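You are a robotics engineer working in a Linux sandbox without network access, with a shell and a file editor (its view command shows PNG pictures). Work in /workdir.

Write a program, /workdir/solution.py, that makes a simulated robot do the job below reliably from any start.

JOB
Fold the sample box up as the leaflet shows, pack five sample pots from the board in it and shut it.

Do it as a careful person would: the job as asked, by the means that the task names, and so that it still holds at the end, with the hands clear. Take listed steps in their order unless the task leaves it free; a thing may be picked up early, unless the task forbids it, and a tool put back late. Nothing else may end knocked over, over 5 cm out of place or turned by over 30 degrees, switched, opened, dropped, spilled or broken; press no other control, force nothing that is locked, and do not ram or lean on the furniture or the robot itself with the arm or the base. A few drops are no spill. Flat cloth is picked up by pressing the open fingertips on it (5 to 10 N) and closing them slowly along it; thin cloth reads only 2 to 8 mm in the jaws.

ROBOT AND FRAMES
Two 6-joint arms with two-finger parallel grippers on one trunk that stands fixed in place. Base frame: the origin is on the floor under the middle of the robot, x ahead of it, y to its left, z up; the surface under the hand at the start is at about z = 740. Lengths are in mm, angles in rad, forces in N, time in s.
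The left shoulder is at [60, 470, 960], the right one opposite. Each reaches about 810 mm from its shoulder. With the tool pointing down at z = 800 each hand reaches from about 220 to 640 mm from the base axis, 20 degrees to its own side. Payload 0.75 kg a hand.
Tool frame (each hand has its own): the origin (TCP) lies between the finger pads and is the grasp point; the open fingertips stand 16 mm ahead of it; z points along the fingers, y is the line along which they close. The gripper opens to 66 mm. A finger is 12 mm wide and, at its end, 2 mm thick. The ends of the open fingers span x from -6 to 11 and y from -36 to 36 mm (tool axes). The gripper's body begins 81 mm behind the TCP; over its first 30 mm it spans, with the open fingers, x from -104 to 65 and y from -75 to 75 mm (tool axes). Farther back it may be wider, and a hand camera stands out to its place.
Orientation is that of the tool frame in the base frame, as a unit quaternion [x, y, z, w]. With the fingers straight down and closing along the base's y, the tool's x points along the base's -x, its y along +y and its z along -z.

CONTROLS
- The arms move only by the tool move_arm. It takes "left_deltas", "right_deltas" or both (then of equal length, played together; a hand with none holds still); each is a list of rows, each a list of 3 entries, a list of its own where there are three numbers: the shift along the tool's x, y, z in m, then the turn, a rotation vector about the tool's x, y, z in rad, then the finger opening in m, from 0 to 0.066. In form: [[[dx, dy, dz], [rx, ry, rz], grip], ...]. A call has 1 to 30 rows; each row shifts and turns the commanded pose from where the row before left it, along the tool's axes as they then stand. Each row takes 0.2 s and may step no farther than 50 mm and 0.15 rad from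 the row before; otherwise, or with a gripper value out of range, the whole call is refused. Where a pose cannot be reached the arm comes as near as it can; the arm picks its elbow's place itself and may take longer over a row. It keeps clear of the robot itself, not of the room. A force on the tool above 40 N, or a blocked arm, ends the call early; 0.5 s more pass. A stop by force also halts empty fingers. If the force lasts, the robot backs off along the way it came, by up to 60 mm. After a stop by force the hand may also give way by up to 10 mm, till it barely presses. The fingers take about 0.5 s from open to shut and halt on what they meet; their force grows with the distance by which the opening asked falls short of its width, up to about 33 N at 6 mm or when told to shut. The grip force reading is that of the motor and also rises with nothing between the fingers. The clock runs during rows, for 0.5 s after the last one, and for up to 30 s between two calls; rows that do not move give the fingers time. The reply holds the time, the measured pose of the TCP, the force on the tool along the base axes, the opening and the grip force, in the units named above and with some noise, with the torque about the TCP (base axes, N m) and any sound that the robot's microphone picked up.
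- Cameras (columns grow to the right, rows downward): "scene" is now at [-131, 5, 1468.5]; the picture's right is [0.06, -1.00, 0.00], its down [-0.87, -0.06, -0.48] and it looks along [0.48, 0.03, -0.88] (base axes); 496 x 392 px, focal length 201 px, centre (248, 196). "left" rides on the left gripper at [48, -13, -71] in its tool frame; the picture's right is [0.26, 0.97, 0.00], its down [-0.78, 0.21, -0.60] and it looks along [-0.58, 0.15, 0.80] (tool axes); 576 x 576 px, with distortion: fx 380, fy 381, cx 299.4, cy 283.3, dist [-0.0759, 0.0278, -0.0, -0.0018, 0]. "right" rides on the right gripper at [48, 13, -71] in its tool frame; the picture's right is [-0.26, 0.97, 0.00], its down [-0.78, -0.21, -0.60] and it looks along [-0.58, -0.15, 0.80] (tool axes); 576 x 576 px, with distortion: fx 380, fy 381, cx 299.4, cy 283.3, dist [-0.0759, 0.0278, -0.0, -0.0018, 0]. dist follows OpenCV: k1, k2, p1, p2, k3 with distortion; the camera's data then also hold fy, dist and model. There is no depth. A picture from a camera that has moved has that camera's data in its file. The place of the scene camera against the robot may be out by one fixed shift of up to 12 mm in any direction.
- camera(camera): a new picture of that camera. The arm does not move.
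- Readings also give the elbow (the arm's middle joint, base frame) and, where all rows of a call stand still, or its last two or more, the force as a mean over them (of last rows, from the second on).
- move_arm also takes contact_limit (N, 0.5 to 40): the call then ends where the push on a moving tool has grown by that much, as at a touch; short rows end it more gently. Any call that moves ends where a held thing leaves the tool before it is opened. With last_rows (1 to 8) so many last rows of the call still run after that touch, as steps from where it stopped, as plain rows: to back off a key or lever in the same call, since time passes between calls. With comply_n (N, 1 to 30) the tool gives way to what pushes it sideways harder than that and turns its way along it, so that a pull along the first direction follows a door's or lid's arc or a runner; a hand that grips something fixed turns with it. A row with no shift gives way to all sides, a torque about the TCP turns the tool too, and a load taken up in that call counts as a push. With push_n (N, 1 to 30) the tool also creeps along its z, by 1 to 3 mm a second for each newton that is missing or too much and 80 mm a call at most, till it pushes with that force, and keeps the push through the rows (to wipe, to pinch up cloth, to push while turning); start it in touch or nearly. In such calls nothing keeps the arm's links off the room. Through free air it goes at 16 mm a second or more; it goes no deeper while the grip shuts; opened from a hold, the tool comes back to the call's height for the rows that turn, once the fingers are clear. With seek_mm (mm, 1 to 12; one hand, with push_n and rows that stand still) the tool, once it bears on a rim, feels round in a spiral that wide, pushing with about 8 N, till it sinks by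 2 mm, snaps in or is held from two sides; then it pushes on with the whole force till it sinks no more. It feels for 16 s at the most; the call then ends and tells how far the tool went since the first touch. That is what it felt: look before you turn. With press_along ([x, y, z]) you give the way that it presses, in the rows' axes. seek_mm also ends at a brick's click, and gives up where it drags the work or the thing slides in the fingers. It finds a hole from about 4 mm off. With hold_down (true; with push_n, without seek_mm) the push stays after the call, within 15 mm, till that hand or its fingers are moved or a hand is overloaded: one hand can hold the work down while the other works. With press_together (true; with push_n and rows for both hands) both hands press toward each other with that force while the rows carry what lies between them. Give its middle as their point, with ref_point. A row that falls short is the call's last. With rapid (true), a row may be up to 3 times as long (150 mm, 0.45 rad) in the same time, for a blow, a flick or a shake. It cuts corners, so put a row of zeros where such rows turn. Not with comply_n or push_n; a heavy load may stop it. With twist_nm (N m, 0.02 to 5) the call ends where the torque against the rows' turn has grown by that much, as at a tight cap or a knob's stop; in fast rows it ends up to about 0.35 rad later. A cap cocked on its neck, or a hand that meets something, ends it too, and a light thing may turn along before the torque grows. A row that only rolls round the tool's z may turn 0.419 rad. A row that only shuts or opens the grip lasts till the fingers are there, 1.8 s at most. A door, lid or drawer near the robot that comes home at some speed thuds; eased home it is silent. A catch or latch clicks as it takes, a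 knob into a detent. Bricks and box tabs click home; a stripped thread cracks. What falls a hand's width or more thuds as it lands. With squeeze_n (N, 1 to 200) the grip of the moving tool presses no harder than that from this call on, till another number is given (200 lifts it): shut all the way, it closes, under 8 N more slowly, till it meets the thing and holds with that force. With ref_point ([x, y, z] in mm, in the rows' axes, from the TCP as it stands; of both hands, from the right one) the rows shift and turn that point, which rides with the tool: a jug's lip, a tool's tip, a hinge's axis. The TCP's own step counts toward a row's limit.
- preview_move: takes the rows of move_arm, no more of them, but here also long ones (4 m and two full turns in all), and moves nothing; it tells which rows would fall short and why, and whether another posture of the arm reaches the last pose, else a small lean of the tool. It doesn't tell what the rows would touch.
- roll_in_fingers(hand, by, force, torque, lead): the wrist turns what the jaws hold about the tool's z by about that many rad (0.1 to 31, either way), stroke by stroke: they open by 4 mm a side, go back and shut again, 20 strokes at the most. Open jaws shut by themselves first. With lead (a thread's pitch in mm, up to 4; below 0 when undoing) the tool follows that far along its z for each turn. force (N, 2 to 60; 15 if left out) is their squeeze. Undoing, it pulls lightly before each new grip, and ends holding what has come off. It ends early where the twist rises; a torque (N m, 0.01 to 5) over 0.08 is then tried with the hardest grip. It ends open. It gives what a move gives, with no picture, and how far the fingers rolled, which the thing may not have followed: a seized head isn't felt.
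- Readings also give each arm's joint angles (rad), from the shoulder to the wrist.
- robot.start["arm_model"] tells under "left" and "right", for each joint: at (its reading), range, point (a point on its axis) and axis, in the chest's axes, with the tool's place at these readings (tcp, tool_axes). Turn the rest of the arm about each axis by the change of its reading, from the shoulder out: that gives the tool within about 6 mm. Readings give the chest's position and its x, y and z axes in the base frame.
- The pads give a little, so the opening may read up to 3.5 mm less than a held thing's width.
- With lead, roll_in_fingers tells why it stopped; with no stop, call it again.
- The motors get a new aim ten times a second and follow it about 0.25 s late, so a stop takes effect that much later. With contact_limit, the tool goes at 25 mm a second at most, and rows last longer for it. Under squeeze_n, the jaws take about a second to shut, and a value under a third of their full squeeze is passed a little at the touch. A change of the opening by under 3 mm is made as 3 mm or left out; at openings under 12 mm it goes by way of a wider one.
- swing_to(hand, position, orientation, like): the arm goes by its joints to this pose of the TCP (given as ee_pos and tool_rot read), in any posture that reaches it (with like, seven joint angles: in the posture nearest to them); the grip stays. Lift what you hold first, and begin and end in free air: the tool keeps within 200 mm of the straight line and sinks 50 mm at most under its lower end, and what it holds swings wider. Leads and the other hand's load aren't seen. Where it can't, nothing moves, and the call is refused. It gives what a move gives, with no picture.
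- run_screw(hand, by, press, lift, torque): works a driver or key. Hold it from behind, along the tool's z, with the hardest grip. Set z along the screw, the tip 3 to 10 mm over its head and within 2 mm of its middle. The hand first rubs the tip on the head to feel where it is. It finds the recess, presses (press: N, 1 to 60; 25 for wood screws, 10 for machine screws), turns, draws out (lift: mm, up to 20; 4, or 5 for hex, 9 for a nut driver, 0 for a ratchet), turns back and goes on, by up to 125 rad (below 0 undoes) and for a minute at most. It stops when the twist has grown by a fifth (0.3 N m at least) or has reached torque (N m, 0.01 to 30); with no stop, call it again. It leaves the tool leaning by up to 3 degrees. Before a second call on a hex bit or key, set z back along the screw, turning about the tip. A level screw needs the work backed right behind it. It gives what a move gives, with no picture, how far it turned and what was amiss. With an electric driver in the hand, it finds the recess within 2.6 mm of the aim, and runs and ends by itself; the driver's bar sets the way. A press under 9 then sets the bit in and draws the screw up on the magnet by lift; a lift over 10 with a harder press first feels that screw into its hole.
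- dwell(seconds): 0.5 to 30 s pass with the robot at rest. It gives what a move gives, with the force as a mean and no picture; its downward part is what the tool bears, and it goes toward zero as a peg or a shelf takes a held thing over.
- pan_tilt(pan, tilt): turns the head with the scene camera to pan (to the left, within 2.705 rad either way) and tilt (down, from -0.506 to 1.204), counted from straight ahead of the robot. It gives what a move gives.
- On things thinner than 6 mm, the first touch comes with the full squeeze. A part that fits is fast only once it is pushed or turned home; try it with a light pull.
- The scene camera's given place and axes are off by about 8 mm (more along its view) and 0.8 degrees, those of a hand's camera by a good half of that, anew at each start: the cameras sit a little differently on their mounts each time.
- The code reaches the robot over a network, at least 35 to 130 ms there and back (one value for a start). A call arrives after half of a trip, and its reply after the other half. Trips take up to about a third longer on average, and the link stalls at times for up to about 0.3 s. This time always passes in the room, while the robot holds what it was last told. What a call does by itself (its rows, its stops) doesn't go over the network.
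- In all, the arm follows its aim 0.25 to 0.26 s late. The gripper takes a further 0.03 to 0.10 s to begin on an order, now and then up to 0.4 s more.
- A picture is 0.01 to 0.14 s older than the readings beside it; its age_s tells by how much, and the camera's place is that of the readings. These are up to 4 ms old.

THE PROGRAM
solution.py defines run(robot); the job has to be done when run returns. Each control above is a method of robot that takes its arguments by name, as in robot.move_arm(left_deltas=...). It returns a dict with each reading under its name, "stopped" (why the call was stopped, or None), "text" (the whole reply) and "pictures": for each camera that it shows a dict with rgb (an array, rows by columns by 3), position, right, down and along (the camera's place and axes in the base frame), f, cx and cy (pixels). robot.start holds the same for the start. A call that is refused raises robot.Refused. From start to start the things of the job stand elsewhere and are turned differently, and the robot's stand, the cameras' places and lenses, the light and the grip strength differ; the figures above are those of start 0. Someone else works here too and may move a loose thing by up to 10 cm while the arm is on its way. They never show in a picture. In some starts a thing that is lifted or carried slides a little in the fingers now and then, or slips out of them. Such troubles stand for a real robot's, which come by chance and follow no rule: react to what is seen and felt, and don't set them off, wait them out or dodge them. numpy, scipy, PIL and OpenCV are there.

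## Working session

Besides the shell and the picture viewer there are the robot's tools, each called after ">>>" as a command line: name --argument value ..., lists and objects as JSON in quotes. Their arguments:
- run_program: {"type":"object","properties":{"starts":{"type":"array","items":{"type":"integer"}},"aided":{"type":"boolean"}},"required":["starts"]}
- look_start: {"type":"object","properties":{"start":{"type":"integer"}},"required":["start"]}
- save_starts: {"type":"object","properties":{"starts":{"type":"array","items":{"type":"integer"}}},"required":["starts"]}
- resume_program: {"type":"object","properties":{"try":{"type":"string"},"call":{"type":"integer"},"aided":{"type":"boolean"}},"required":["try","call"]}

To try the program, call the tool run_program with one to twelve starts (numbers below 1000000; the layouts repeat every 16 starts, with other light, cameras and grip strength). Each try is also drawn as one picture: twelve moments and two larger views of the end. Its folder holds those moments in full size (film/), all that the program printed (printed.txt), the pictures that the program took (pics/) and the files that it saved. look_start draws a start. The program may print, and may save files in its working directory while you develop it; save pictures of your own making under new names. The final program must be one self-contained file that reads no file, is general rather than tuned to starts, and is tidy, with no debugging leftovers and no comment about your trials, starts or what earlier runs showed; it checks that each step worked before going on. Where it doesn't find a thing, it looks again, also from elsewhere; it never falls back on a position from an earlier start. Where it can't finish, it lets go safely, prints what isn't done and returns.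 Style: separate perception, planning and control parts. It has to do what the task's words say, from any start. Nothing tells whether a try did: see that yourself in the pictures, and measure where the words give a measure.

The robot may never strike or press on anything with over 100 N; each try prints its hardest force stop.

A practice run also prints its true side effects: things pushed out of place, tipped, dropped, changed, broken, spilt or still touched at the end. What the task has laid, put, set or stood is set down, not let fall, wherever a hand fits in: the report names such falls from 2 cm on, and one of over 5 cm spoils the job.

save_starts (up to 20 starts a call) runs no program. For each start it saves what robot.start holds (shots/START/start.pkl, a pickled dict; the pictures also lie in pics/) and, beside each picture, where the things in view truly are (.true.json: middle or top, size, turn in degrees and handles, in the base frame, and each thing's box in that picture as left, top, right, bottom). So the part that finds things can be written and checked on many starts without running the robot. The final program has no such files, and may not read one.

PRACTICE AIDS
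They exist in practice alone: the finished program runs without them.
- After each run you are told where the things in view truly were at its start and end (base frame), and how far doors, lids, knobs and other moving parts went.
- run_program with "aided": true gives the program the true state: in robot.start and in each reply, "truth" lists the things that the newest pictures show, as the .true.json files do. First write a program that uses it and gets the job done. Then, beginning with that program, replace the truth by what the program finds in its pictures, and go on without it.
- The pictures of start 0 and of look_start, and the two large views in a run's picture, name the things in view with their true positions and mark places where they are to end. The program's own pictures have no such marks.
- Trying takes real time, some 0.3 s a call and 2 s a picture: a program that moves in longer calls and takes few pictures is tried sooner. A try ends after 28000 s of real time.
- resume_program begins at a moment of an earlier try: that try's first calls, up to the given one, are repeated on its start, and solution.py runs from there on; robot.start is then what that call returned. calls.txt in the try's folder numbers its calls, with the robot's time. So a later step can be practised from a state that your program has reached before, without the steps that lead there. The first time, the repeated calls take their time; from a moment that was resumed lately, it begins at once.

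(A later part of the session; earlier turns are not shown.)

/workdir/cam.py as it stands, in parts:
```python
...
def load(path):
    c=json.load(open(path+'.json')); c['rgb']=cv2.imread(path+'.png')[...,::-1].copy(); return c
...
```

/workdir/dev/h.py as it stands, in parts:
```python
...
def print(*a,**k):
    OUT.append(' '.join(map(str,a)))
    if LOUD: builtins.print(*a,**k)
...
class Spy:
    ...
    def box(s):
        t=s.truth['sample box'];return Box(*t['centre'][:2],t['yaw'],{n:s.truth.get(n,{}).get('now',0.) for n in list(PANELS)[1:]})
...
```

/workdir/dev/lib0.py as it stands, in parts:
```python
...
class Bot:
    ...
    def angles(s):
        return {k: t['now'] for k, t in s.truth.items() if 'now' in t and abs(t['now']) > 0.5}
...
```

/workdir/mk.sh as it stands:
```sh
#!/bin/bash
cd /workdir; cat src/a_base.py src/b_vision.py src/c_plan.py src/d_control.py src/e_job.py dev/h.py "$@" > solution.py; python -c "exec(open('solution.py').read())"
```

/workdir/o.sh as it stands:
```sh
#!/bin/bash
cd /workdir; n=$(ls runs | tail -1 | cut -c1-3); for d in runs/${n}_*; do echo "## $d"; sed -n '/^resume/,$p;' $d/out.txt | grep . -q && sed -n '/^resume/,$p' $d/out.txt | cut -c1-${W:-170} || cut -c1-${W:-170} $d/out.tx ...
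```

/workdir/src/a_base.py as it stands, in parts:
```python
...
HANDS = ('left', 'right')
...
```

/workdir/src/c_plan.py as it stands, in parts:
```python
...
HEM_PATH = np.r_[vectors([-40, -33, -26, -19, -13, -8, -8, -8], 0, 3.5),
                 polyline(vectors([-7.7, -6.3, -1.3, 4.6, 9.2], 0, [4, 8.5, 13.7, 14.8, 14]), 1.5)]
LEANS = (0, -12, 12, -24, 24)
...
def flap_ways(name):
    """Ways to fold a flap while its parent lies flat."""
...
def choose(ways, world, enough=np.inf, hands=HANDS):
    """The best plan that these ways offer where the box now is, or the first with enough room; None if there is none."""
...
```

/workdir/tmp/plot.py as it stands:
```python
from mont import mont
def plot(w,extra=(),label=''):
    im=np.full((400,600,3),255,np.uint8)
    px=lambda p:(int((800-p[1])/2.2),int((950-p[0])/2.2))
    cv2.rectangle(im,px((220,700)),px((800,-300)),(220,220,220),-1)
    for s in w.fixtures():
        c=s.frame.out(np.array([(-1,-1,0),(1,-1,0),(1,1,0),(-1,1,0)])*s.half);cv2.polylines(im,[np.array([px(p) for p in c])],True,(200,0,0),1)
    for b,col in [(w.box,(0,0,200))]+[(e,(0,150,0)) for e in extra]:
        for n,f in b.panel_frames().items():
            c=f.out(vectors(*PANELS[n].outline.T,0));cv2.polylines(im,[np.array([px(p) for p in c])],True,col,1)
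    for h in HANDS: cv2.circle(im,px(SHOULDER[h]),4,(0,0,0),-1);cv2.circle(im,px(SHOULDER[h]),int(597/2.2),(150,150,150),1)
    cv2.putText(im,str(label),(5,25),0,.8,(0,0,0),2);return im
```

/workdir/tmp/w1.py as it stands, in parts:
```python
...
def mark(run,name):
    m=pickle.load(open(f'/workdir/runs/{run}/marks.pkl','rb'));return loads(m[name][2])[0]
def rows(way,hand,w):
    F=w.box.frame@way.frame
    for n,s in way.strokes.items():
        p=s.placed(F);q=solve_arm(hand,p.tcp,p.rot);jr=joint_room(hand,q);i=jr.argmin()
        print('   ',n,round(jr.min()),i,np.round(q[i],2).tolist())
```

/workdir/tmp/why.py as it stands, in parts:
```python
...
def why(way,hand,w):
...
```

```bash
cd /workdir; cat src/e_job.py dev/h.py dev/x3.py dev/x4.py tmp/w1.py
```

```text
# ======================================================================================================================
# The job
# ======================================================================================================================

SETTING_TIME, WELL_SEEN = 6.0, 0.6


class Bench:
    """Keeps the picture of the world up to date, and moves the hands about in it."""

    def __init__(self, robot):
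        self.rig, self.world = Rig(robot), None

    def travel(self, hand, joints, grip):
        rig = self.rig
        rig.regain_step(hand)
        route = plan_travel(hand, rig.joints(hand), joints, max(grip, rig.gap(hand)), self.world, rig.balls(OTHER[hand]))
        if not rig.follow_joints(hand, route, grip):
            raise Trouble(f'the {hand} arm was stopped on its way: {rig.reading["stopped"]}')

    def park(self, hand):
        if np.abs(self.rig.joints(hand) - park_joints(hand))[:3].max() > 0.1:
            self.travel(hand, park_joints(hand), self.rig.servo[hand].grip)

    def reach(self, hand, stroke):
        """Travels to where a stroke begins."""
        self.travel(hand, solve_arm(hand, stroke.tcp[0] - self.rig.calibration[hand].shift, stroke.rot[0]), stroke.grip[0])

    def view(self, hand, points, distance, taken=()):
        rig = self.rig
        joints = plan_view(hand, rig.calibration[hand].seat, points, distance, self.world, rig.balls(OTHER[hand]),
                           rig.joints(hand), taken)
        if joints is None:
            raise Trouble(f'the {hand} camera cannot be brought over the place')
        self.travel(hand, joints, FULL_GAP)
        return rig.picture(hand)

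    def survey(self):
        rig = self.rig
        for hand in HANDS:
            rig.regain_step(hand)
            rig.follow_joints(hand, park_joints(hand)[None], FULL_GAP)
        scene = rig.picture('scene')
        blank = find_blank(scene)
        self.world = self.surroundings(scene, blank.box)
        views = [scene]
        for hand in HANDS:
            taken = []
            for distance in (330, 260, 260, 300):
                view = self.view(hand, blank.box.rim(50), distance, taken)
                if not taken:
                    find_mount(view)
                align(view, blank, 7)
                sighting = Sighting(view, blank, self.world.fixtures())
                adjust([sighting], [(view.nudge, 0, (25, 25, 25, 4, 4, 4))], (12, 8, 5, 3))
                taken.append(view)
                if sighting.agreement().mean() > 0.6:
                    views.append(view)
                    calibrate(views, blank)
            self.park(hand)
        self.world = self.surroundings(scene, blank.box)

    def surroundings(self, scene, box):
        pots = find_pots(scene, (420, 0), (230, 480), 2 * BOARD_HALF[2], 0.5)
        return World(box, find_board(scene, pots), find_leaflet(scene), pots)

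    def look(self):
        """Finds the box anew, in the shape that it is held to have."""
        hand, taken = min(HANDS, key=lambda hand: np.linalg.norm(SHOULDER[hand] - self.world.box.frame.origin)), []
        self.park(OTHER[hand])
        for attempt in range(4):
            if attempt % 2:
                self.park(hand)
                self.world.box, _ = self.sight(self.rig.picture('scene'), 250, 180)
            taken.append(self.view(hand, self.world.box.rim(50), 350, taken))
            box, share = self.sight(taken[-1], 54, 24)
            if share > WELL_SEEN:
                self.world.box = box
                return
        raise Trouble('the box is not to be seen as it should be')

    def sight(self, view, reach=0, sweep=0):
        screens = self.world.fixtures()[1:]
        return find_box(view, self.world.box, screens, reach, sweep) if reach else fit_box([view], self.world.box, screens)


class Job(Bench):
    def placed(self, plan):
        frame = self.world.box.frame @ plan.way.frame
        return {name: stroke.placed(frame) for name, stroke in plan.way.strokes.items()}

    def begin(self, plan):
        """Brings the hands to their work, and gives the strokes for where the box is then seen to be."""
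        rig, other = self.rig, OTHER[plan.hand]
        self.park(other)
        self.reach(plan.hand, self.placed(plan)['descend'])
        self.world.box, share = self.sight(rig.picture(plan.hand))
        if plan.hold:
            self.reach(other, plan.hold.shifted(70 * Z))
            rig.move(other, plan.hold.shifted(70 * Z).onward(-58 * Z, 20))
            rig.press(other, plan.hold, 20)
        return self.placed(plan)

    def let_go(self, plan):
        if plan.hold:
            self.rig.move(OTHER[plan.hand], plan.hold + plan.hold.onward(70 * Z, 15))
            self.park(OTHER[plan.hand])

    def prise(self, plan, strokes):
        """Lifts a flap off the table; gives the turn by which the hand was found to be out of level."""
        rig, hand = self.rig, plan.hand
        axis = (self.world.box.frame @ plan.way.frame).rot[:, 1]
        seat = strokes['seat']
        rig.move(hand, strokes['descend'])
        rig.press(hand, seat[0], 14)
        for row in range(1, len(seat)):
            rig.move(hand, seat[row])
            if rig.torque(hand) @ axis < 0:
                break
        bias = from_rotvec(np.radians(SEAT_TILTS[row] - 0.6 - LEVEL_TILT) * axis)
        self.note('seat', SEAT_TILTS[row])
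        lifts, needed = 0, sum(name.startswith('pinch') for name in strokes)
        for _ in range(needed + 3):
            rock = strokes[f'rock {lifts}'].turned(bias)
            rig.move(hand, strokes[f'pinch {lifts}'].turned(bias), squeeze_n=11)
            pinched = rig.gap(hand)
            rig.move(hand, rock)
            rig.wait(1.5)
            held = rig.gap(hand) > rock.grip[-1] + 2.5
            self.note('rock', pinched, rig.gap(hand), rock.grip[-1])
            rig.move(hand, strokes[f'ease {lifts}'].turned(bias))
            lifts += held or lifts > 0
            if lifts == needed:
                return bias
        raise Trouble('the edge keeps slipping off the finger')

    def fold_flap(self, plan, step):
        rig, hand = self.rig, plan.hand
        strokes = self.begin(plan)
        bias = self.prise(plan, strokes)
        rig.move(hand, strokes['fork'].turned(bias))
        rig.move(hand, strokes['shut'].turned(bias), squeeze_n=25)
        self.note('shut', rig.gap(hand))
        rig.move(hand, strokes['fold'].turned(bias))
        rig.wait(SETTING_TIME)
        self.note('swung')
        rig.move(hand, strokes['return'].turned(bias))
        rig.move(hand, strokes['part'].turned(bias))
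        rig.press(hand, strokes['anchor'].turned(bias), 18)
        self.trace('crease', hand, strokes['crease'].turned(bias), 8 if step.name == 'wall top' else 1, squeeze_n=15 if step.name == 'wall top' else 25)
        rig.wait(SETTING_TIME)
        self.note('peak')
        rig.move(hand, strokes['leave'].turned(bias))
        self.world = self.world.bent(step.result)
        self.look()

    def fold_ear(self, plan, step):
        rig, hand = self.rig, plan.hand
        strokes = self.begin(plan)
        rig.move(hand, strokes['descend'])
        for sweep, seconds in enumerate((2, 3, SETTING_TIME)):
            rig.press(hand, strokes[f'anchor {sweep}'], 16)
            rig.move(hand, strokes[f'sweep {sweep}'], squeeze_n=20)
            rig.wait(seconds)
            self.note('swept', rig.gap(hand))
            rig.move(hand, strokes[f'return {sweep}'])
            self.note('back')
        self.let_go(plan)
        self.world = self.world.bent(step.result)
        self.look()

    def fold_wall(self, plan, step):
        rig, hand = self.rig, plan.hand
        strokes = self.begin(plan)
        rig.move(hand, strokes['descend'] + strokes['hold'], squeeze_n=25)
        self.note('held', rig.gap(hand))
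        rig.move(hand, strokes['leave'])
        self.world = self.world.bent(step.result)
        self.look()

    def fold_front(self, plan, step):
        rig, hand = self.rig, plan.hand
        strokes = self.begin(plan)
        bias = self.prise(plan, strokes)
        self.trace('stand', hand, strokes['stand'].turned(bias), 1)
        rig.wait(SETTING_TIME)
        self.trace('rear', hand, strokes['rear'].turned(bias), 1)
        self.trace('roll', hand, strokes['roll'].turned(bias), 8, squeeze_n=200)
        self.trace('squeeze', hand, strokes['squeeze'].turned(bias))
        rig.wait(2)
        self.note('waited')
        rig.move(hand, strokes['leave'].turned(bias))
        self.let_go(plan)
        self.world = self.world.bent(step.result)
        self.look()

    def slide(self, plan, places):
        """Takes hold of the box and moves it through these places."""
        rig, hand = self.rig, plan.hand
        strokes = self.begin(plan)
        home = self.world.box.frame.inverse()
        rig.move(hand, strokes['descend'])
        if plan.way.touching:
            rig.move(hand, strokes['hold'], squeeze_n=25)
            held = strokes['hold'][-1].shifted(2 * Z)
        else:
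            rig.press(hand, strokes['hold'], 12)
            held = strokes['hold']
        self.note('held', rig.gap(hand))
        path = [held.placed(on_table(place) @ home) for place in places[1:]]
        path = sum(path[1:], path[0])
        if not plan.way.touching:
            path = path.pushing(6 * unit(np.diff(path.tip, axis=0, prepend=held.tip)) - 12 * Z)
        rig.move(hand, path)
        self.world = self.world.at(places[-1])
        rig.move(hand, self.placed(plan)['leave'])
        self.look()

    def move_box(self, agenda):
        path = plan_station(self.world, agenda)
        if path is None:
            raise Trouble('there is no place on the table where the next step can be done')
        self.note('station', path[-1])
        while len(path) > 1:
            plan, part = plan_slide(self.world, path)
            if not plan:
                raise Trouble('the box cannot be moved on')
            self.slide(plan, part)
            path = path[len(part) - 1:]

    def next_step(self, agenda, moved=False):
        for least in (GOOD_ROOM, -np.inf)[moved:]:
            plans = [(choose(step.ways, self.world, AMPLE - 5), step) for step in agenda[0]]
            plans = [(plan, step) for plan, step in plans if plan and plan.merit >= least]
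            if plans:
                return max(plans, key=lambda entry: entry[0].merit)
            self.move_box(agenda)
        raise Trouble('no way')


# ---- development harness ----
import pickle,glob,io,time,os,traceback
np.set_printoptions(precision=1,suppress=True,linewidth=220)
G=globals()
import builtins,sys
OUT=[]
def print(*a,**k):
    OUT.append(' '.join(map(str,a)))
    if LOUD: builtins.print(*a,**k)
LOUD=False
def fail():
    t=traceback.format_exc(limit=-3);OUT.append(t);builtins.print(' | '.join(l.strip() for l in t.split('\n') if l.strip().startswith(('File','<','T','V','I','K','A','N')))[-400:])
class Pk(pickle.Pickler):
    def persistent_id(s,o):
        if isinstance(o,type) and G.get(o.__name__) is o and o.__module__==Trouble.__module__: return o.__name__
        if isinstance(o,Spy): return 'ROBOT'
class Up(pickle.Unpickler):
    robot=None
    def persistent_load(s,n): return s.robot if n=='ROBOT' else G[n]
def dumps(o): f=io.BytesIO();Pk(f).dump(o);return f.getvalue()
def loads(b,robot=None): u=Up(io.BytesIO(b));u.robot=robot;return u.load()
def ab(k): return ''.join(w[0] for w in k.split()).upper() if k!='lid' else 'LID'
class Spy:
    def __init__(s,robot):
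        s.r,s.Refused,s.start,s.truth,s.n=robot,robot.Refused,robot.start,{},0;s.log=[];s.take(robot.start)
    def take(s,r):
        pots=[t for t in r.get('truth') or [] if t['name']=='sample pot' and 'centre' in t]
        if pots: s.truth['pots']=pots
        for t in r.get('truth') or []: s.truth[t['name'].replace('sample box ','')]=t
        s.time=r.get('time',getattr(s,'time',0));s.last=r
    def __getattr__(s,k):
        f=getattr(s.r,k)
        def g(**kw):
            r=f(**kw);s.n+=1;s.take(r)
            s.log.append(f"{s.n} {k} "+' '.join(f"{h[0]} {np.round(r[h+'_ee_pos'],1)} F{np.round(r[h+'_ft_force'])} g{r[h+'_finger_gap']}" for h in HANDS if h+'_deltas' in kw)+f" {len(kw.get('left_deltas',kw.get('right_deltas',[])))}")
            if r.get('stopped') and 'left the tool' not in r['stopped']: print('\n'.join('      '+l for l in s.log[-3:]))
            if r.get('stopped'): print('   STOP',s.n,k,r['stopped'][:90])
            if 'short' in r.get('text',''): print('   SHORT',s.n,[l for l in r['text'].split('\n') if 'short' in l][0][:160])
            return r
        return g
    def box(s):
        t=s.truth['sample box'];return Box(*t['centre'][:2],t['yaw'],{n:s.truth.get(n,{}).get('now',0.) for n in list(PANELS)[1:]})
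LAST={}
def show(b):
    ch={k:a for k,a in b.angles.items() if abs(a-LAST.get(k,0))>1.5};LAST.update(ch)
    return f"{b.x:.0f},{b.y:.0f},{b.yaw:.0f} "+' '.join(f'{ab(k)}:{a:.0f}' for k,a in ch.items())
class Dev(Job):
    cheat=False;quiet=False;film=()
    def __init__(s,robot,prev=None):
        s.spy=Spy(robot);s.marks={};s.looks=[];s.stage=None;s.extra={}
        if not robot.start.get('time',1)>0: Job.__init__(s,s.spy)
        else:
            for f in sorted(glob.glob('/workdir/runs/*/marks.pkl'))[::-1]:
                s.marks=pickle.load(open(f,'rb'))
                if any(abs(v[0]-robot.start['time'])<.35 for v in s.marks.values()): print(f);break
            else: raise Trouble('no mark')
            s.stage=min(s.marks,key=lambda k:abs(s.marks[k][0]-robot.start['time']));t,s.spy.n,b=s.marks[s.stage]
            print('resume',s.stage,t,robot.start['time']);st,T=loads(b,s.spy);s.__dict__.update(st);s.spy.truth={**T,**s.spy.truth}
            s.marks={k:v for k,v in s.marks.items() if v[0]<=t}
    def state(s): return {k:v for k,v in s.__dict__.items() if k not in('spy','marks','looks','stage')}
    def mark(s,name):
        r=s.rig.reading;s.rig.reading={k:v for k,v in r.items() if k!='pictures'}
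        s.marks[name]=(s.spy.time,s.spy.n,dumps((s.state(),s.spy.truth)));s.rig.reading=r
        print(f'== {name} call {s.spy.n} t {s.spy.time:.0f}',show(s.spy.box()) if 'sample box' in s.spy.truth else '')
    def do(s,name,f,*a):
        if name in s.marks: return
        f(*a);s.mark(name)
    def note(s,tag,*v):
        if not s.quiet: print('  ',tag,*[x if isinstance(x,str) else np.round(x,1) for x in v],'|',show(s.spy.box()) if 'sample box' in s.spy.truth else '')
    def tip(s,tag,hand,side=0):
        F=s.spy.box().frame;p=s.rig.pose(hand,side);s.note(f'{tag} {hand[0]}',F.into(p.tip[0]),s.rig.force(hand)@F.rot,s.rig.gap(hand))
    def trace(s,tag,hand,stroke,parts=1,**kw):
        for rows in np.array_split(np.arange(len(stroke)),parts):
            part=stroke[rows];s.rig.move(hand,part,**kw);F=s.world.box.frame
            s.note(tag,F.into(part.tip[-1]).round(),'err',(s.rig.locate(hand,part)-part.tip[-1])@F.rot,'F',(s.rig.force(hand)@F.rot).round(),s.rig.gap(hand))
            if s.film: s.spy.camera(camera=hand);print('      ',' '.join(f'{ab(k)} {s.spy.box().frame.into(s.spy.truth[k]["centre"]).round()}' for k in s.film))
            snd=[l for l in s.spy.last['text'].split('\n') if 'click' in l or 'sound' in l or 'hear' in l]
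            if snd: print('   ',snd,{k:v for k,v in s.spy.last.items() if 'sound' in k or 'hear' in k})
    def sight(s,view,reach=0,sweep=0):
        aided='sample box' in s.spy.truth
        s.looks.append(dumps(dict(n=s.spy.n,world=s.world,reach=reach,truth=s.spy.box() if aided else None,views=[packview(view)])))
        if aided and s.cheat: s.world.box=s.world.box.bent(s.spy.box().angles)
        b,share=Job.sight(s,view,reach,sweep)
        if aided:
            t=s.spy.box();d=b.place-t.place;d[2]=wrap(d[2])
            if not s.quiet: print('   fit',s.spy.n,view.camera[0],reach,f'{share:.2f}',d,' '.join(f'{ab(k)}:{a-t.angles[k]:+.0f}' for k,a in b.angles.items() if abs(a-t.angles[k])>3))
            if s.cheat: b=b.bent(t.angles)
        return b,share
    def folding(s,groups):
        while True:
            agenda=[g for g in ([st for st in g if st.name not in s.marks] for g in FOLDING) if g]
            if not agenda or not any(st in g for g in FOLDING[:groups] for st in agenda[0]): return
            n=s.spy.n;plan,step=s.next_step(agenda,any(f'before {st.name}' in s.marks for st in agenda[0]))
            if s.spy.n>n: s.mark(f'before {step.name}')
            print('  plan',step.name,plan.hand,round(plan.merit),plan.way.cost)
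            s.do(step.name,getattr(s,'fold_'+step.kind),plan,step)
    def save(s):
        open('out.txt','w').write('\n'.join(OUT)+'\n');open('log.txt','w').write('\n'.join(s.spy.log));pickle.dump(s.marks,open('marks.pkl','wb'));pickle.dump(s.looks,open('looks.pkl','wb'))
def packview(v):
    d=dict(v.__dict__);d['tones']=cv2.imencode('.jpg',np.clip(np.exp(v.tones)-10,0,255).round().astype(np.uint8),[1,97,cv2.IMWRITE_JPEG_SAMPLING_FACTOR,cv2.IMWRITE_JPEG_SAMPLING_FACTOR_444])[1];d['blind']=np.packbits(v.blind);return d
def unpackview(d):
    v=View.__new__(View);v.__dict__.update(d);v.tones=np.log(cv2.imdecode(d['tones'],1).astype(np.float32)+10);v.blind=np.unpackbits(d['blind'])[:v.tones[...,0].size].reshape(v.tones.shape[:2])>0;return v
def run(robot):
    j=Dev(robot);j.cheat=True;rig=j.rig
    try:
        j.do('survey',j.survey);j.folding(3)
    except Exception: fail()
    finally: j.save()
def run(robot):
    j=Dev(robot);j.cheat=True;rig=j.rig;e=j.extra
    def first():
        plan=choose(front_ways(),j.world,AMPLE-5);strokes=j.begin(plan);bias=j.prise(plan,strokes)
        rig.move(plan.hand,strokes['stand'].turned(bias));rig.wait(6);rig.move(plan.hand,strokes['rear'].turned(bias))
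        e.update(plan=plan,bias=bias,strokes=strokes)
    try:
        j.do('rear',first)
        plan,bias,strokes=e['plan'],e['bias'],e['strokes'];hand=plan.hand
        F=j.world.box.frame@plan.way.frame;r=plan.way.strokes['squeeze'].rot[0];flip=int(np.sign(r[0,1]))
        j.do('roll',lambda:j.trace('roll',hand,strokes['roll'].turned(bias),1,squeeze_n=200))
        def at(z,gap,grip,f=0,tilt=0): return Stroke.of_tip(vectors(-CARD/2,0,z),hand_rot(0,tilt,0,flip),gap,-flip,grip,-np.multiply.outer(f,Z)).placed(F).turned(bias)
        j.trace('down',hand,at([22,18,14,12],16,15,8))
        j.trace('sq',hand,at([12]*5,10,0,0))
        for i in range(3): rig.wait(2);j.note('w',rig.gap(hand))
        j.trace('push',hand,at([12,12,11,11,10,10,9,9,8,8],10,0,[5,10,14,18,21,24,26,28,30,30]),5)
        for i in range(2): rig.wait(2);j.note('w',rig.gap(hand))
        rig.move(hand,at([10]*3,10,0,[15,5,0]))
        rig.move(hand,strokes['leave'].turned(bias));rig.wait(1);j.note('left')
    except Exception: fail()
    finally: j.save()
exec(open('tmp/why.py').read())
def mark(run,name):
    m=pickle.load(open(f'/workdir/runs/{run}/marks.pkl','rb'));return loads(m[name][2])[0]
def rows(way,hand,w):
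    F=w.box.frame@way.frame
    for n,s in way.strokes.items():
        p=s.placed(F);q=solve_arm(hand,p.tcp,p.rot);jr=joint_room(hand,q);i=jr.argmin()
        print('   ',n,round(jr.min()),i,np.round(q[i],2).tolist())
```

```bash
cd /workdir; cat tmp/why.py; cat > tmp/w2.py <<'E'
exec(open('tmp/w1.py').read())
w=mark('048_start7','before inner wall')['world']
print(w.box.place, {k:round(v) for k,v in w.box.angles.items()})
ways=flap_ways('wall top')
for way in ways[:10:5]:
    for hand in HANDS:
        print(hand); why(way,hand,w); rows(way,hand,w)
E
python tmp/w2.py
```

```text
exec(open("tmp/p1.py").read().rsplit("if __name__",1)[0]);exec(open('tmp/plot.py').read())
def why(way,hand,w):
    path=way.outline.placed(w.box.frame);q=solve_arm(hand,path.tcp,path.rot);balls=Arm(hand,q).balls(way.outline.gap)
    print(' joint',joint_room(hand,q).min().round(),'rim',round(min(99,rim_room(w,way.stages))),'jump',np.abs(np.diff(q,axis=0)).max().round(1),'edge',np.round(min(-TABLE.distance(path.tip[path.tip[:,2]<745]),default=99)))
    names=['plinth','board']+(['sheet','plate'] if w.leaflet is not None else [])+['pot']*len(w.pots)
    for st in way.stages:
        ww=w.bent(st);S=list(zip(names,ww.fixtures()))+[('packed',s) for s in ww.contents()]+list(ww.box.raised_solids().items());o=[]
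        for n,s in S:
            c=s.distance(balls)-BALL_RADII;c=np.where(ON_FINGER,np.inf if n in way.touching else 3*(c-FINGER_MARGIN),c-BODY_MARGIN)
            if c.min()<8: i,k=np.unravel_index(c.argmin(),c.shape);o.append(f'{n} {c.min():.0f} row{i} ball{HAND_BALLS[k,:3].astype(int) if k<len(HAND_BALLS) else "fore"}')
        print('  ',{k[:7]:v for k,v in st.items()},'table',np.where(ON_FINGER,np.inf,balls[...,2]-743-BALL_RADII-BODY_MARGIN).min().round(),o)
    if way.held_on: print('  hold',plan_hold(OTHER[hand],w,way,balls)[1])
[ 456.3  338.1 -166.9] {'right side': 80, 'right front ear': 84, 'right back ear': 83, 'front wall': 0, 'wall top': 0, 'inner wall': 0, 'back wall': 0, 'lid': 0, 'right lid wing': 0, 'lid flap': 0, 'left side': 76, 'left front ear': 84, 'left back ear': 87, 'left lid wing': 0}
left
 joint -35.0 rim 46 jump 6.3 edge 97.0
   {'wall to': 60} table -2.0 ['right side 8 row68 ball[ -97    9 -113]', 'left front ear 7 row40 ball[ 52  13 -84]']
   {'wall to': 90} table -2.0 ['right side 8 row68 ball[ -97    9 -113]', 'left front ear 7 row40 ball[ 52  13 -84]']
    descend -35 3 [0.11, 0.42, 2.09, -0.15, 0.63, 3.14]
    seat -34 0 [0.09, 0.45, 2.08, -0.15, 0.6, 3.13]
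    pinch 0 -17 0 [0.07, 0.45, 2.08, -0.08, 0.6, 3.05]
    rock 0 -12 0 [0.05, 0.46, 2.07, -0.07, 0.61, 3.03]
    ease 0 15 10 [0.02, 0.45, 2.07, 0.06, 0.63, 2.89]
    pinch 1 -13 0 [0.07, 0.45, 2.08, -0.06, 0.6, 3.03]
    rock 1 -8 0 [0.05, 0.46, 2.07, -0.05, 0.61, 3.01]
    ease 1 15 10 [0.02, 0.45, 2.07, 0.06, 0.63, 2.89]
    pinch 2 -11 0 [0.06, 0.45, 2.08, -0.05, 0.61, 3.02]
    rock 2 -5 0 [0.04, 0.46, 2.07, -0.04, 0.61, 2.99]
    ease 2 15 10 [0.02, 0.45, 2.07, 0.06, 0.63, 2.89]
    fork -28 1 [0.08, 0.43, 2.08, -0.13, 0.62, 3.1]
    shut 90 0 [0.35, 0.5, 2.08, -0.77, 0.79, -2.4]
    fold -22 3 [0.04, 0.36, 2.06, -0.16, 0.7, 3.07]
    return -27 1 [0.08, 0.36, 2.07, -0.25, 0.69, -3.1]
    part -30 2 [0.07, 0.4, 2.08, -0.17, 0.66, 3.12]
    anchor 29 0 [-0.02, 0.46, 2.05, 0.08, 0.65, 2.82]
    crease 14 1 [-0.01, 0.46, 2.05, 0.01, 0.63, 2.89]
    leave 14 14 [-0.01, 0.46, 2.05, 0.01, 0.63, 2.89]
right
 joint -67.0 rim 46 jump 0.4 edge 97.0
   {'wall to': 60} table 20.0 ['plinth 6 row48 ball[ -97   -9 -113]']
   {'wall to': 90} table 20.0 ['plinth 6 row48 ball[ -97   -9 -113]']
    descend -48 4 [1.23, 1.37, 0.2, -0.05, 1.65, -2.15]
    seat -50 12 [1.21, 1.38, 0.2, 0.01, 1.55, -2.16]
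    pinch 0 -49 0 [1.22, 1.38, 0.2, -0.02, 1.61, -2.15]
    rock 0 -55 18 [1.12, 1.41, 0.2, 0.46, 1.04, -2.38]
    ease 0 -55 0 [1.12, 1.41, 0.2, 0.46, 1.04, -2.38]
    pinch 1 -49 0 [1.22, 1.38, 0.2, -0.02, 1.6, -2.15]
    rock 1 -56 18 [1.12, 1.41, 0.2, 0.47, 1.03, -2.39]
    ease 1 -56 0 [1.12, 1.41, 0.2, 0.47, 1.03, -2.39]
    pinch 2 -49 0 [1.22, 1.38, 0.2, -0.02, 1.59, -2.15]
    rock 2 -56 18 [1.12, 1.41, 0.2, 0.49, 1.02, -2.4]
    ease 2 -56 0 [1.12, 1.41, 0.2, 0.49, 1.02, -2.4]
    fork -53 7 [1.27, 1.39, 0.2, -0.28, 2.0, -2.16]
    shut -52 0 [1.27, 1.39, 0.2, -0.28, 2.0, -2.16]
    fold -46 0 [1.25, 1.36, 0.2, -0.23, 1.94, -2.16]
    return -44 2 [1.23, 1.35, 0.2, -0.13, 1.8, -2.16]
    part -47 5 [1.2, 1.36, 0.2, 0.03, 1.54, -2.17]
    anchor -49 0 [1.2, 1.37, 0.2, 0.03, 1.53, -2.17]
    crease -67 27 [1.07, 1.46, 0.2, 0.74, 0.88, -2.6]
    leave -67 0 [1.07, 1.46, 0.2, 0.74, 0.88, -2.6]
left
 joint 56.0 rim 46 jump 0.5 edge 97.0
   {'wall to': 60} table -2.0 []
   {'wall to': 90} table -2.0 []
    descend 59 4 [0.11, 0.45, 2.05, -0.15, 0.64, 0.0]
    seat 56 1 [0.09, 0.47, 2.05, -0.13, 0.62, -0.03]
    pinch 0 56 0 [0.07, 0.47, 2.05, -0.08, 0.62, -0.09]
    rock 0 56 0 [0.06, 0.47, 2.04, -0.07, 0.62, -0.11]
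    ease 0 61 10 [0.03, 0.47, 2.03, 0.06, 0.65, -0.25]
    pinch 1 56 0 [0.07, 0.47, 2.05, -0.06, 0.62, -0.11]
    rock 1 57 0 [0.05, 0.47, 2.04, -0.05, 0.62, -0.13]
    ease 1 61 10 [0.03, 0.47, 2.03, 0.06, 0.65, -0.25]
    pinch 2 57 0 [0.06, 0.47, 2.04, -0.05, 0.62, -0.12]
    rock 2 57 0 [0.05, 0.47, 2.04, -0.04, 0.63, -0.15]
    ease 2 61 10 [0.03, 0.47, 2.03, 0.06, 0.65, -0.25]
    fork 60 1 [0.08, 0.45, 2.05, -0.13, 0.64, -0.04]
    shut 93 0 [0.34, 0.51, 2.05, -0.76, 0.8, 0.72]
    fold 74 2 [0.11, 0.38, 2.05, -0.32, 0.71, 0.13]
    return 74 1 [0.08, 0.38, 2.04, -0.25, 0.71, 0.04]
    part 66 3 [0.05, 0.43, 2.04, -0.08, 0.67, -0.12]
    anchor 65 0 [-0.02, 0.48, 2.02, 0.08, 0.66, -0.31]
    crease 58 27 [-0.43, 0.84, 1.61, 0.68, 1.39, -1.03]
    leave 58 0 [-0.43, 0.84, 1.61, 0.68, 1.39, -1.03]
right
 joint -66.0 rim 46 jump 0.5 edge 97.0
   {'wall to': 60} table 20.0 ['plinth 0 row48 ball[ 52  13 -84]']
   {'wall to': 90} table 20.0 ['plinth 0 row48 ball[ 52  13 -84]']
    descend -48 4 [1.22, 1.37, 0.2, -0.05, 1.65, 0.99]
    seat -50 12 [1.2, 1.38, 0.2, 0.01, 1.55, 0.98]
    pinch 0 -49 0 [1.21, 1.38, 0.2, -0.03, 1.61, 0.98]
    rock 0 -55 18 [1.12, 1.41, 0.2, 0.46, 1.04, 0.76]
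    ease 0 -55 0 [1.12, 1.41, 0.2, 0.46, 1.04, 0.76]
    pinch 1 -49 0 [1.21, 1.38, 0.2, -0.02, 1.6, 0.98]
    rock 1 -56 18 [1.12, 1.41, 0.2, 0.48, 1.03, 0.75]
    ease 1 -56 0 [1.12, 1.41, 0.2, 0.48, 1.03, 0.75]
    pinch 2 -49 0 [1.21, 1.38, 0.2, -0.02, 1.59, 0.98]
    rock 2 -56 18 [1.11, 1.41, 0.2, 0.49, 1.02, 0.74]
    ease 2 -56 0 [1.11, 1.41, 0.2, 0.49, 1.02, 0.74]
    fork -53 7 [1.26, 1.39, 0.2, -0.29, 2.0, 0.97]
    shut -52 0 [1.26, 1.39, 0.2, -0.29, 2.0, 0.97]
    fold -47 0 [1.24, 1.36, 0.2, -0.23, 1.93, 0.97]
    return -44 2 [1.22, 1.35, 0.2, -0.14, 1.8, 0.98]
    part -47 5 [1.19, 1.36, 0.2, 0.03, 1.54, 0.96]
    anchor -49 0 [1.19, 1.37, 0.2, 0.03, 1.53, 0.96]
    crease -66 27 [1.07, 1.46, 0.2, 0.74, 0.88, 0.53]
    leave -66 0 [1.07, 1.46, 0.2, 0.74, 0.88, 0.53]
```

```bash
cd /workdir; sed -i 's/vectors(\[-7.7, -6.3, -1.3, 4.6, 9.2\], 0, \[4, 8.5, 13.7, 14.8, 14\])/vectors([-7.7, -6.3, -1.3, 4.6, 7], 0, [4, 8.5, 13.7, 14.8, 14.5])/' src/c_plan.py; ./mk.sh dev/x3.py; cat > tmp/w2.py <<'E'
exec(open('tmp/w1.py').read())
w=mark('048_start7','before inner wall')['world']
p=choose(flap_ways('wall top'),w);print(p and (p.hand,p.merit))
for r in sorted(glob.glob('runs/04[7-9]*/marks.pkl')+glob.glob('runs/05*/marks.pkl')):
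    m=pickle.load(open(r,'rb'));print(r,[(k,v[1]) for k,v in m.items()][-5:])
E
python tmp/w2.py
```

```text
('left', np.float64(8.314408385251))
runs/047_start0/marks.pkl [('survey', 34), ('before right side', 44)]
runs/047_start7/marks.pkl [('right back ear', 139), ('left front ear', 158), ('left back ear', 177), ('before inner wall', 187), ('inner wall', 227)]
runs/047_start9/marks.pkl [('left front ear', 182), ('left back ear', 201), ('before inner wall', 211), ('inner wall', 247), ('before front wall', 258)]
runs/048_start7/marks.pkl [('before inner wall', 187), ('inner wall', 227), ('left side upright', 236), ('right side upright', 245), ('front wall', 290)]
runs/049_start7/marks.pkl [('inner wall', 227), ('left side upright', 236), ('right side upright', 245), ('rear', 270), ('roll', 271)]
runs/050_start7/marks.pkl [('left front ear', 158), ('left back ear', 177), ('before inner wall', 187), ('wall top', 224), ('front wall', 265)]
runs/051_start7/marks.pkl [('left back ear', 177), ('before inner wall', 187), ('wall top', 220), ('left side upright', 229), ('right side upright', 238)]
runs/053_start7/marks.pkl [('wall top', 220), ('left side upright', 229), ('right side upright', 238), ('before front wall', 249), ('front wall', 291)]
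runs/054_start7/marks.pkl [('right front ear', 119), ('right back ear', 139), ('left front ear', 158), ('left back ear', 177), ('before inner wall', 187)]
runs/055_start7/marks.pkl [('before inner wall', 187), ('wall top', 220), ('left side upright', 229), ('right side upright', 238), ('before front wall', 249)]
runs/056_start7/marks.pkl [('wall top', 229), ('left side upright', 238), ('right side upright', 247), ('before front wall', 258), ('front wall', 299)]
runs/057_start7/marks.pkl [('right front ear', 119), ('right back ear', 139), ('left front ear', 158), ('left back ear', 177), ('before inner wall', 187)]
```

>>> resume_program --try "048_start7" --call 187 --aided true

```text
start 7: the program ran to its end; ended at 606 s after 43 calls; force stops 0; side effects: none; picture: runs/058_start7/film.png
truly, at the start (base frame, mm): sample box middle [404.0, 277.0, 741.0], turned -96.0 degrees; sample pot middle [378.0, 3.0, 761.0], turned -148.0 degrees; sample box inside top [405.0, 277.0, 743.0], turned -96.0 degrees; sample pot middle [453.0, -127.0, 761.0], turned -97.0 degrees; sample pot middle [453.0, -37.0, 761.0], turned -114.0 degrees; sample pot middle [528.0, -77.0, 761.0], turned -80.0 degrees; sample pot middle [378.0, -87.0, 761.0], turned -131.0 degrees; sample box front wall middle [305.0, 288.0, 741.0], turned to -0.0 degrees (shut 90.0, open 0.0); sample box wall top middle [278.0, 291.0, 741.0], turned to -0.0 degrees (shut 90.0, open 0.0); sample box right side middle [389.0, 151.0, 741.0], turned to 0.0 degrees (shut 90.0, open 0.0); sample box inner wall middle [251.0, 294.0, 741.0], turned to -0.0 degrees (shut 90.0, open 0.0); sample box right front ear middle [290.0, 163.0, 741.0], turned to -0.0 degrees (shut 90.0, open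 0.0); sample box back wall middle [502.0, 266.0, 741.0], turned to -0.0 degrees (shut 90.0, open 0.0); sample box left side middle [418.0, 402.0, 741.0], turned to 0.0 degrees (shut 90.0, open 0.0); sample box left front ear middle [318.0, 413.0, 741.0], turned to -0.0 degrees (shut 90.0, open 0.0); sample box right back ear middle [487.0, 140.0, 741.0], turned to 0.0 degrees (shut 90.0, open 0.0)
truly, at the end (base frame, mm): sample box middle [470.0, 313.0, 742.0], turned -166.0 degrees; sample pot middle [378.0, 3.0, 761.0], turned -148.0 degrees; sample box inside top [471.0, 312.0, 743.0], turned -166.0 degrees; sample pot middle [453.0, -128.0, 761.0], turned -97.0 degrees; sample pot middle [453.0, -37.0, 761.0], turned -114.0 degrees; sample pot middle [528.0, -77.0, 761.0], turned -80.0 degrees; sample pot middle [378.0, -88.0, 761.0], turned -131.0 degrees; sample box left front ear middle [529.0, 404.0, 772.0], turned to 84.0 degrees (shut 90.0, open 0.0); sample box right front ear middle [378.0, 365.0, 771.0], turned to 84.2 degrees (shut 90.0, open 0.0); sample box inner wall middle [436.0, 446.0, 765.0], turned to 63.2 degrees (shut 90.0, open 0.0); sample box front wall middle [446.0, 409.0, 742.0], turned to -0.0 degrees (shut 90.0, open 0.0); sample box wall top middle [439.0, 436.0, 742.0], turned to 8.8 degrees (shut 90.0, open 0.0); sample box left side middle [574.0, 340.0, 765.0], turned to 76.2 degrees (shut 90.0, open 0.0); sample box right side middle [368.0, 287.0, 766.0], turned to 80.2 degrees (shut 90.0, open 0.0); sample box left back ear middle [567.0, 263.0, 772.0], turned to 86.4 degrees (shut 90.0, open 0.0); sample box right back ear middle [412.0, 222.0, 770.0], turned to 82.8 degrees (shut 90.0, open 0.0)
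truly, parts that move: sample box front wall turns from 90 (shut) to 0 (open) degrees: -0 at the start, -0.2 to 4.7 on the way, -0 at the end; sample box wall top turns from 90 (shut) to 0 (open) degrees: -0 at the start, -0 to 23.4 on the way, 8.8 at the end; sample box right side turns from 90 (shut) to 0 (open) degrees: 0 at the start, 0 to 80.2 on the way, 80.2 at the end; sample box inner wall turns from 90 (shut) to 0 (open) degrees: -0 at the start, -0 to 109.7 on the way, 63.2 at the end; sample box right front ear turns from 90 (shut) to 0 (open) degrees: -0 at the start, -0 to 84.4 on the way, 84.2 at the end; sample box back wall turns from 90 (shut) to 0 (open) degrees: -0 at the start, -0 to 0.2 on the way, -0 at the end; sample box left side turns from 90 (shut) to 0 (open) degrees: 0 at the start, 0 to 76.2 on the way, 76.2 at the end; sample box left front ear turns from 90 (shut) to 0 (open) degrees: -0 at the start, -0 to 84.2 on the way, 84 at the end
```

```bash
cd /workdir; ./o.sh
```

```text
## runs/058_start7
resume before inner wall 513.0 513.0
  plan wall top left 8 0.0
   fit 190 l 0 0.81 [-6.1  4.2  0.8] 
   seat -2.0 | 461,333,-168 RS:80 RFE:84 RBE:83 LS:76 LFE:84 LBE:87
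   rock 60.2 50.2 43.4 | 461,335,-168 WT:23 IW:20
   rock 50.6 48.6 42.1 | 462,335,-168 IW:32
   rock 47.7 44.5 40.2 | 461,335,-167 WT:17 IW:47
   shut 1.9 | 461,332,-167 FW:3 IW:39
   swung | 464,329,-167 WT:23 IW:61
   crease [  -0. -105.    3.] err [ 0.7  2.6 -0.1] F [ 4.  0. 23.] 37.4 | 467,319,-167 FW:-0 WT:11 IW:37
   crease [  -0. -105.    3.] err [0.7 1.9 0.1] F [ 3. -1. 22.] 20.8 | 467,319,-167 WT:18 IW:53
   crease [  -0. -105.    3.] err [0.8 2.9 0. ] F [ 5. -1. 23.] 18.2 | 467,319,-167 WT:20 IW:57
   crease [  -0. -105.    3.] err [ 0.4  2.7 -0. ] F [ 4.  0. 21.] 17.9 | 467,319,-167 WT:22 IW:63
   crease [  -0. -105.    3.] err [ 0.2  3.3 -0.2] F [ 2. -1. 19.] 14.7 | 467,319,-167 IW:76
   crease [  -0. -105.    3.] err [ 0.2  2.9 -0.1] F [ 0. -0. 20.] 14.4 | 467,319,-167 IW:85
   crease [  -0. -105.    3.] err [ 0.1  3.1 -0.5] F [ 1.  0. 21.] 10.6 | 467,319,-167 IW:96
   crease [  -0. -105.    3.] err [ 0.7  1.  -0.6] F [ 1.  0. 21.] 7.0 | 467,319,-167 WT:19 IW:109
   peak | 467,319,-167 
   fit 230 l 54 0.86 [-3.2  4.4  1.1] RFE:+4
== wall top call 230 t 606 470,313,-166 WT:9 IW:63
```

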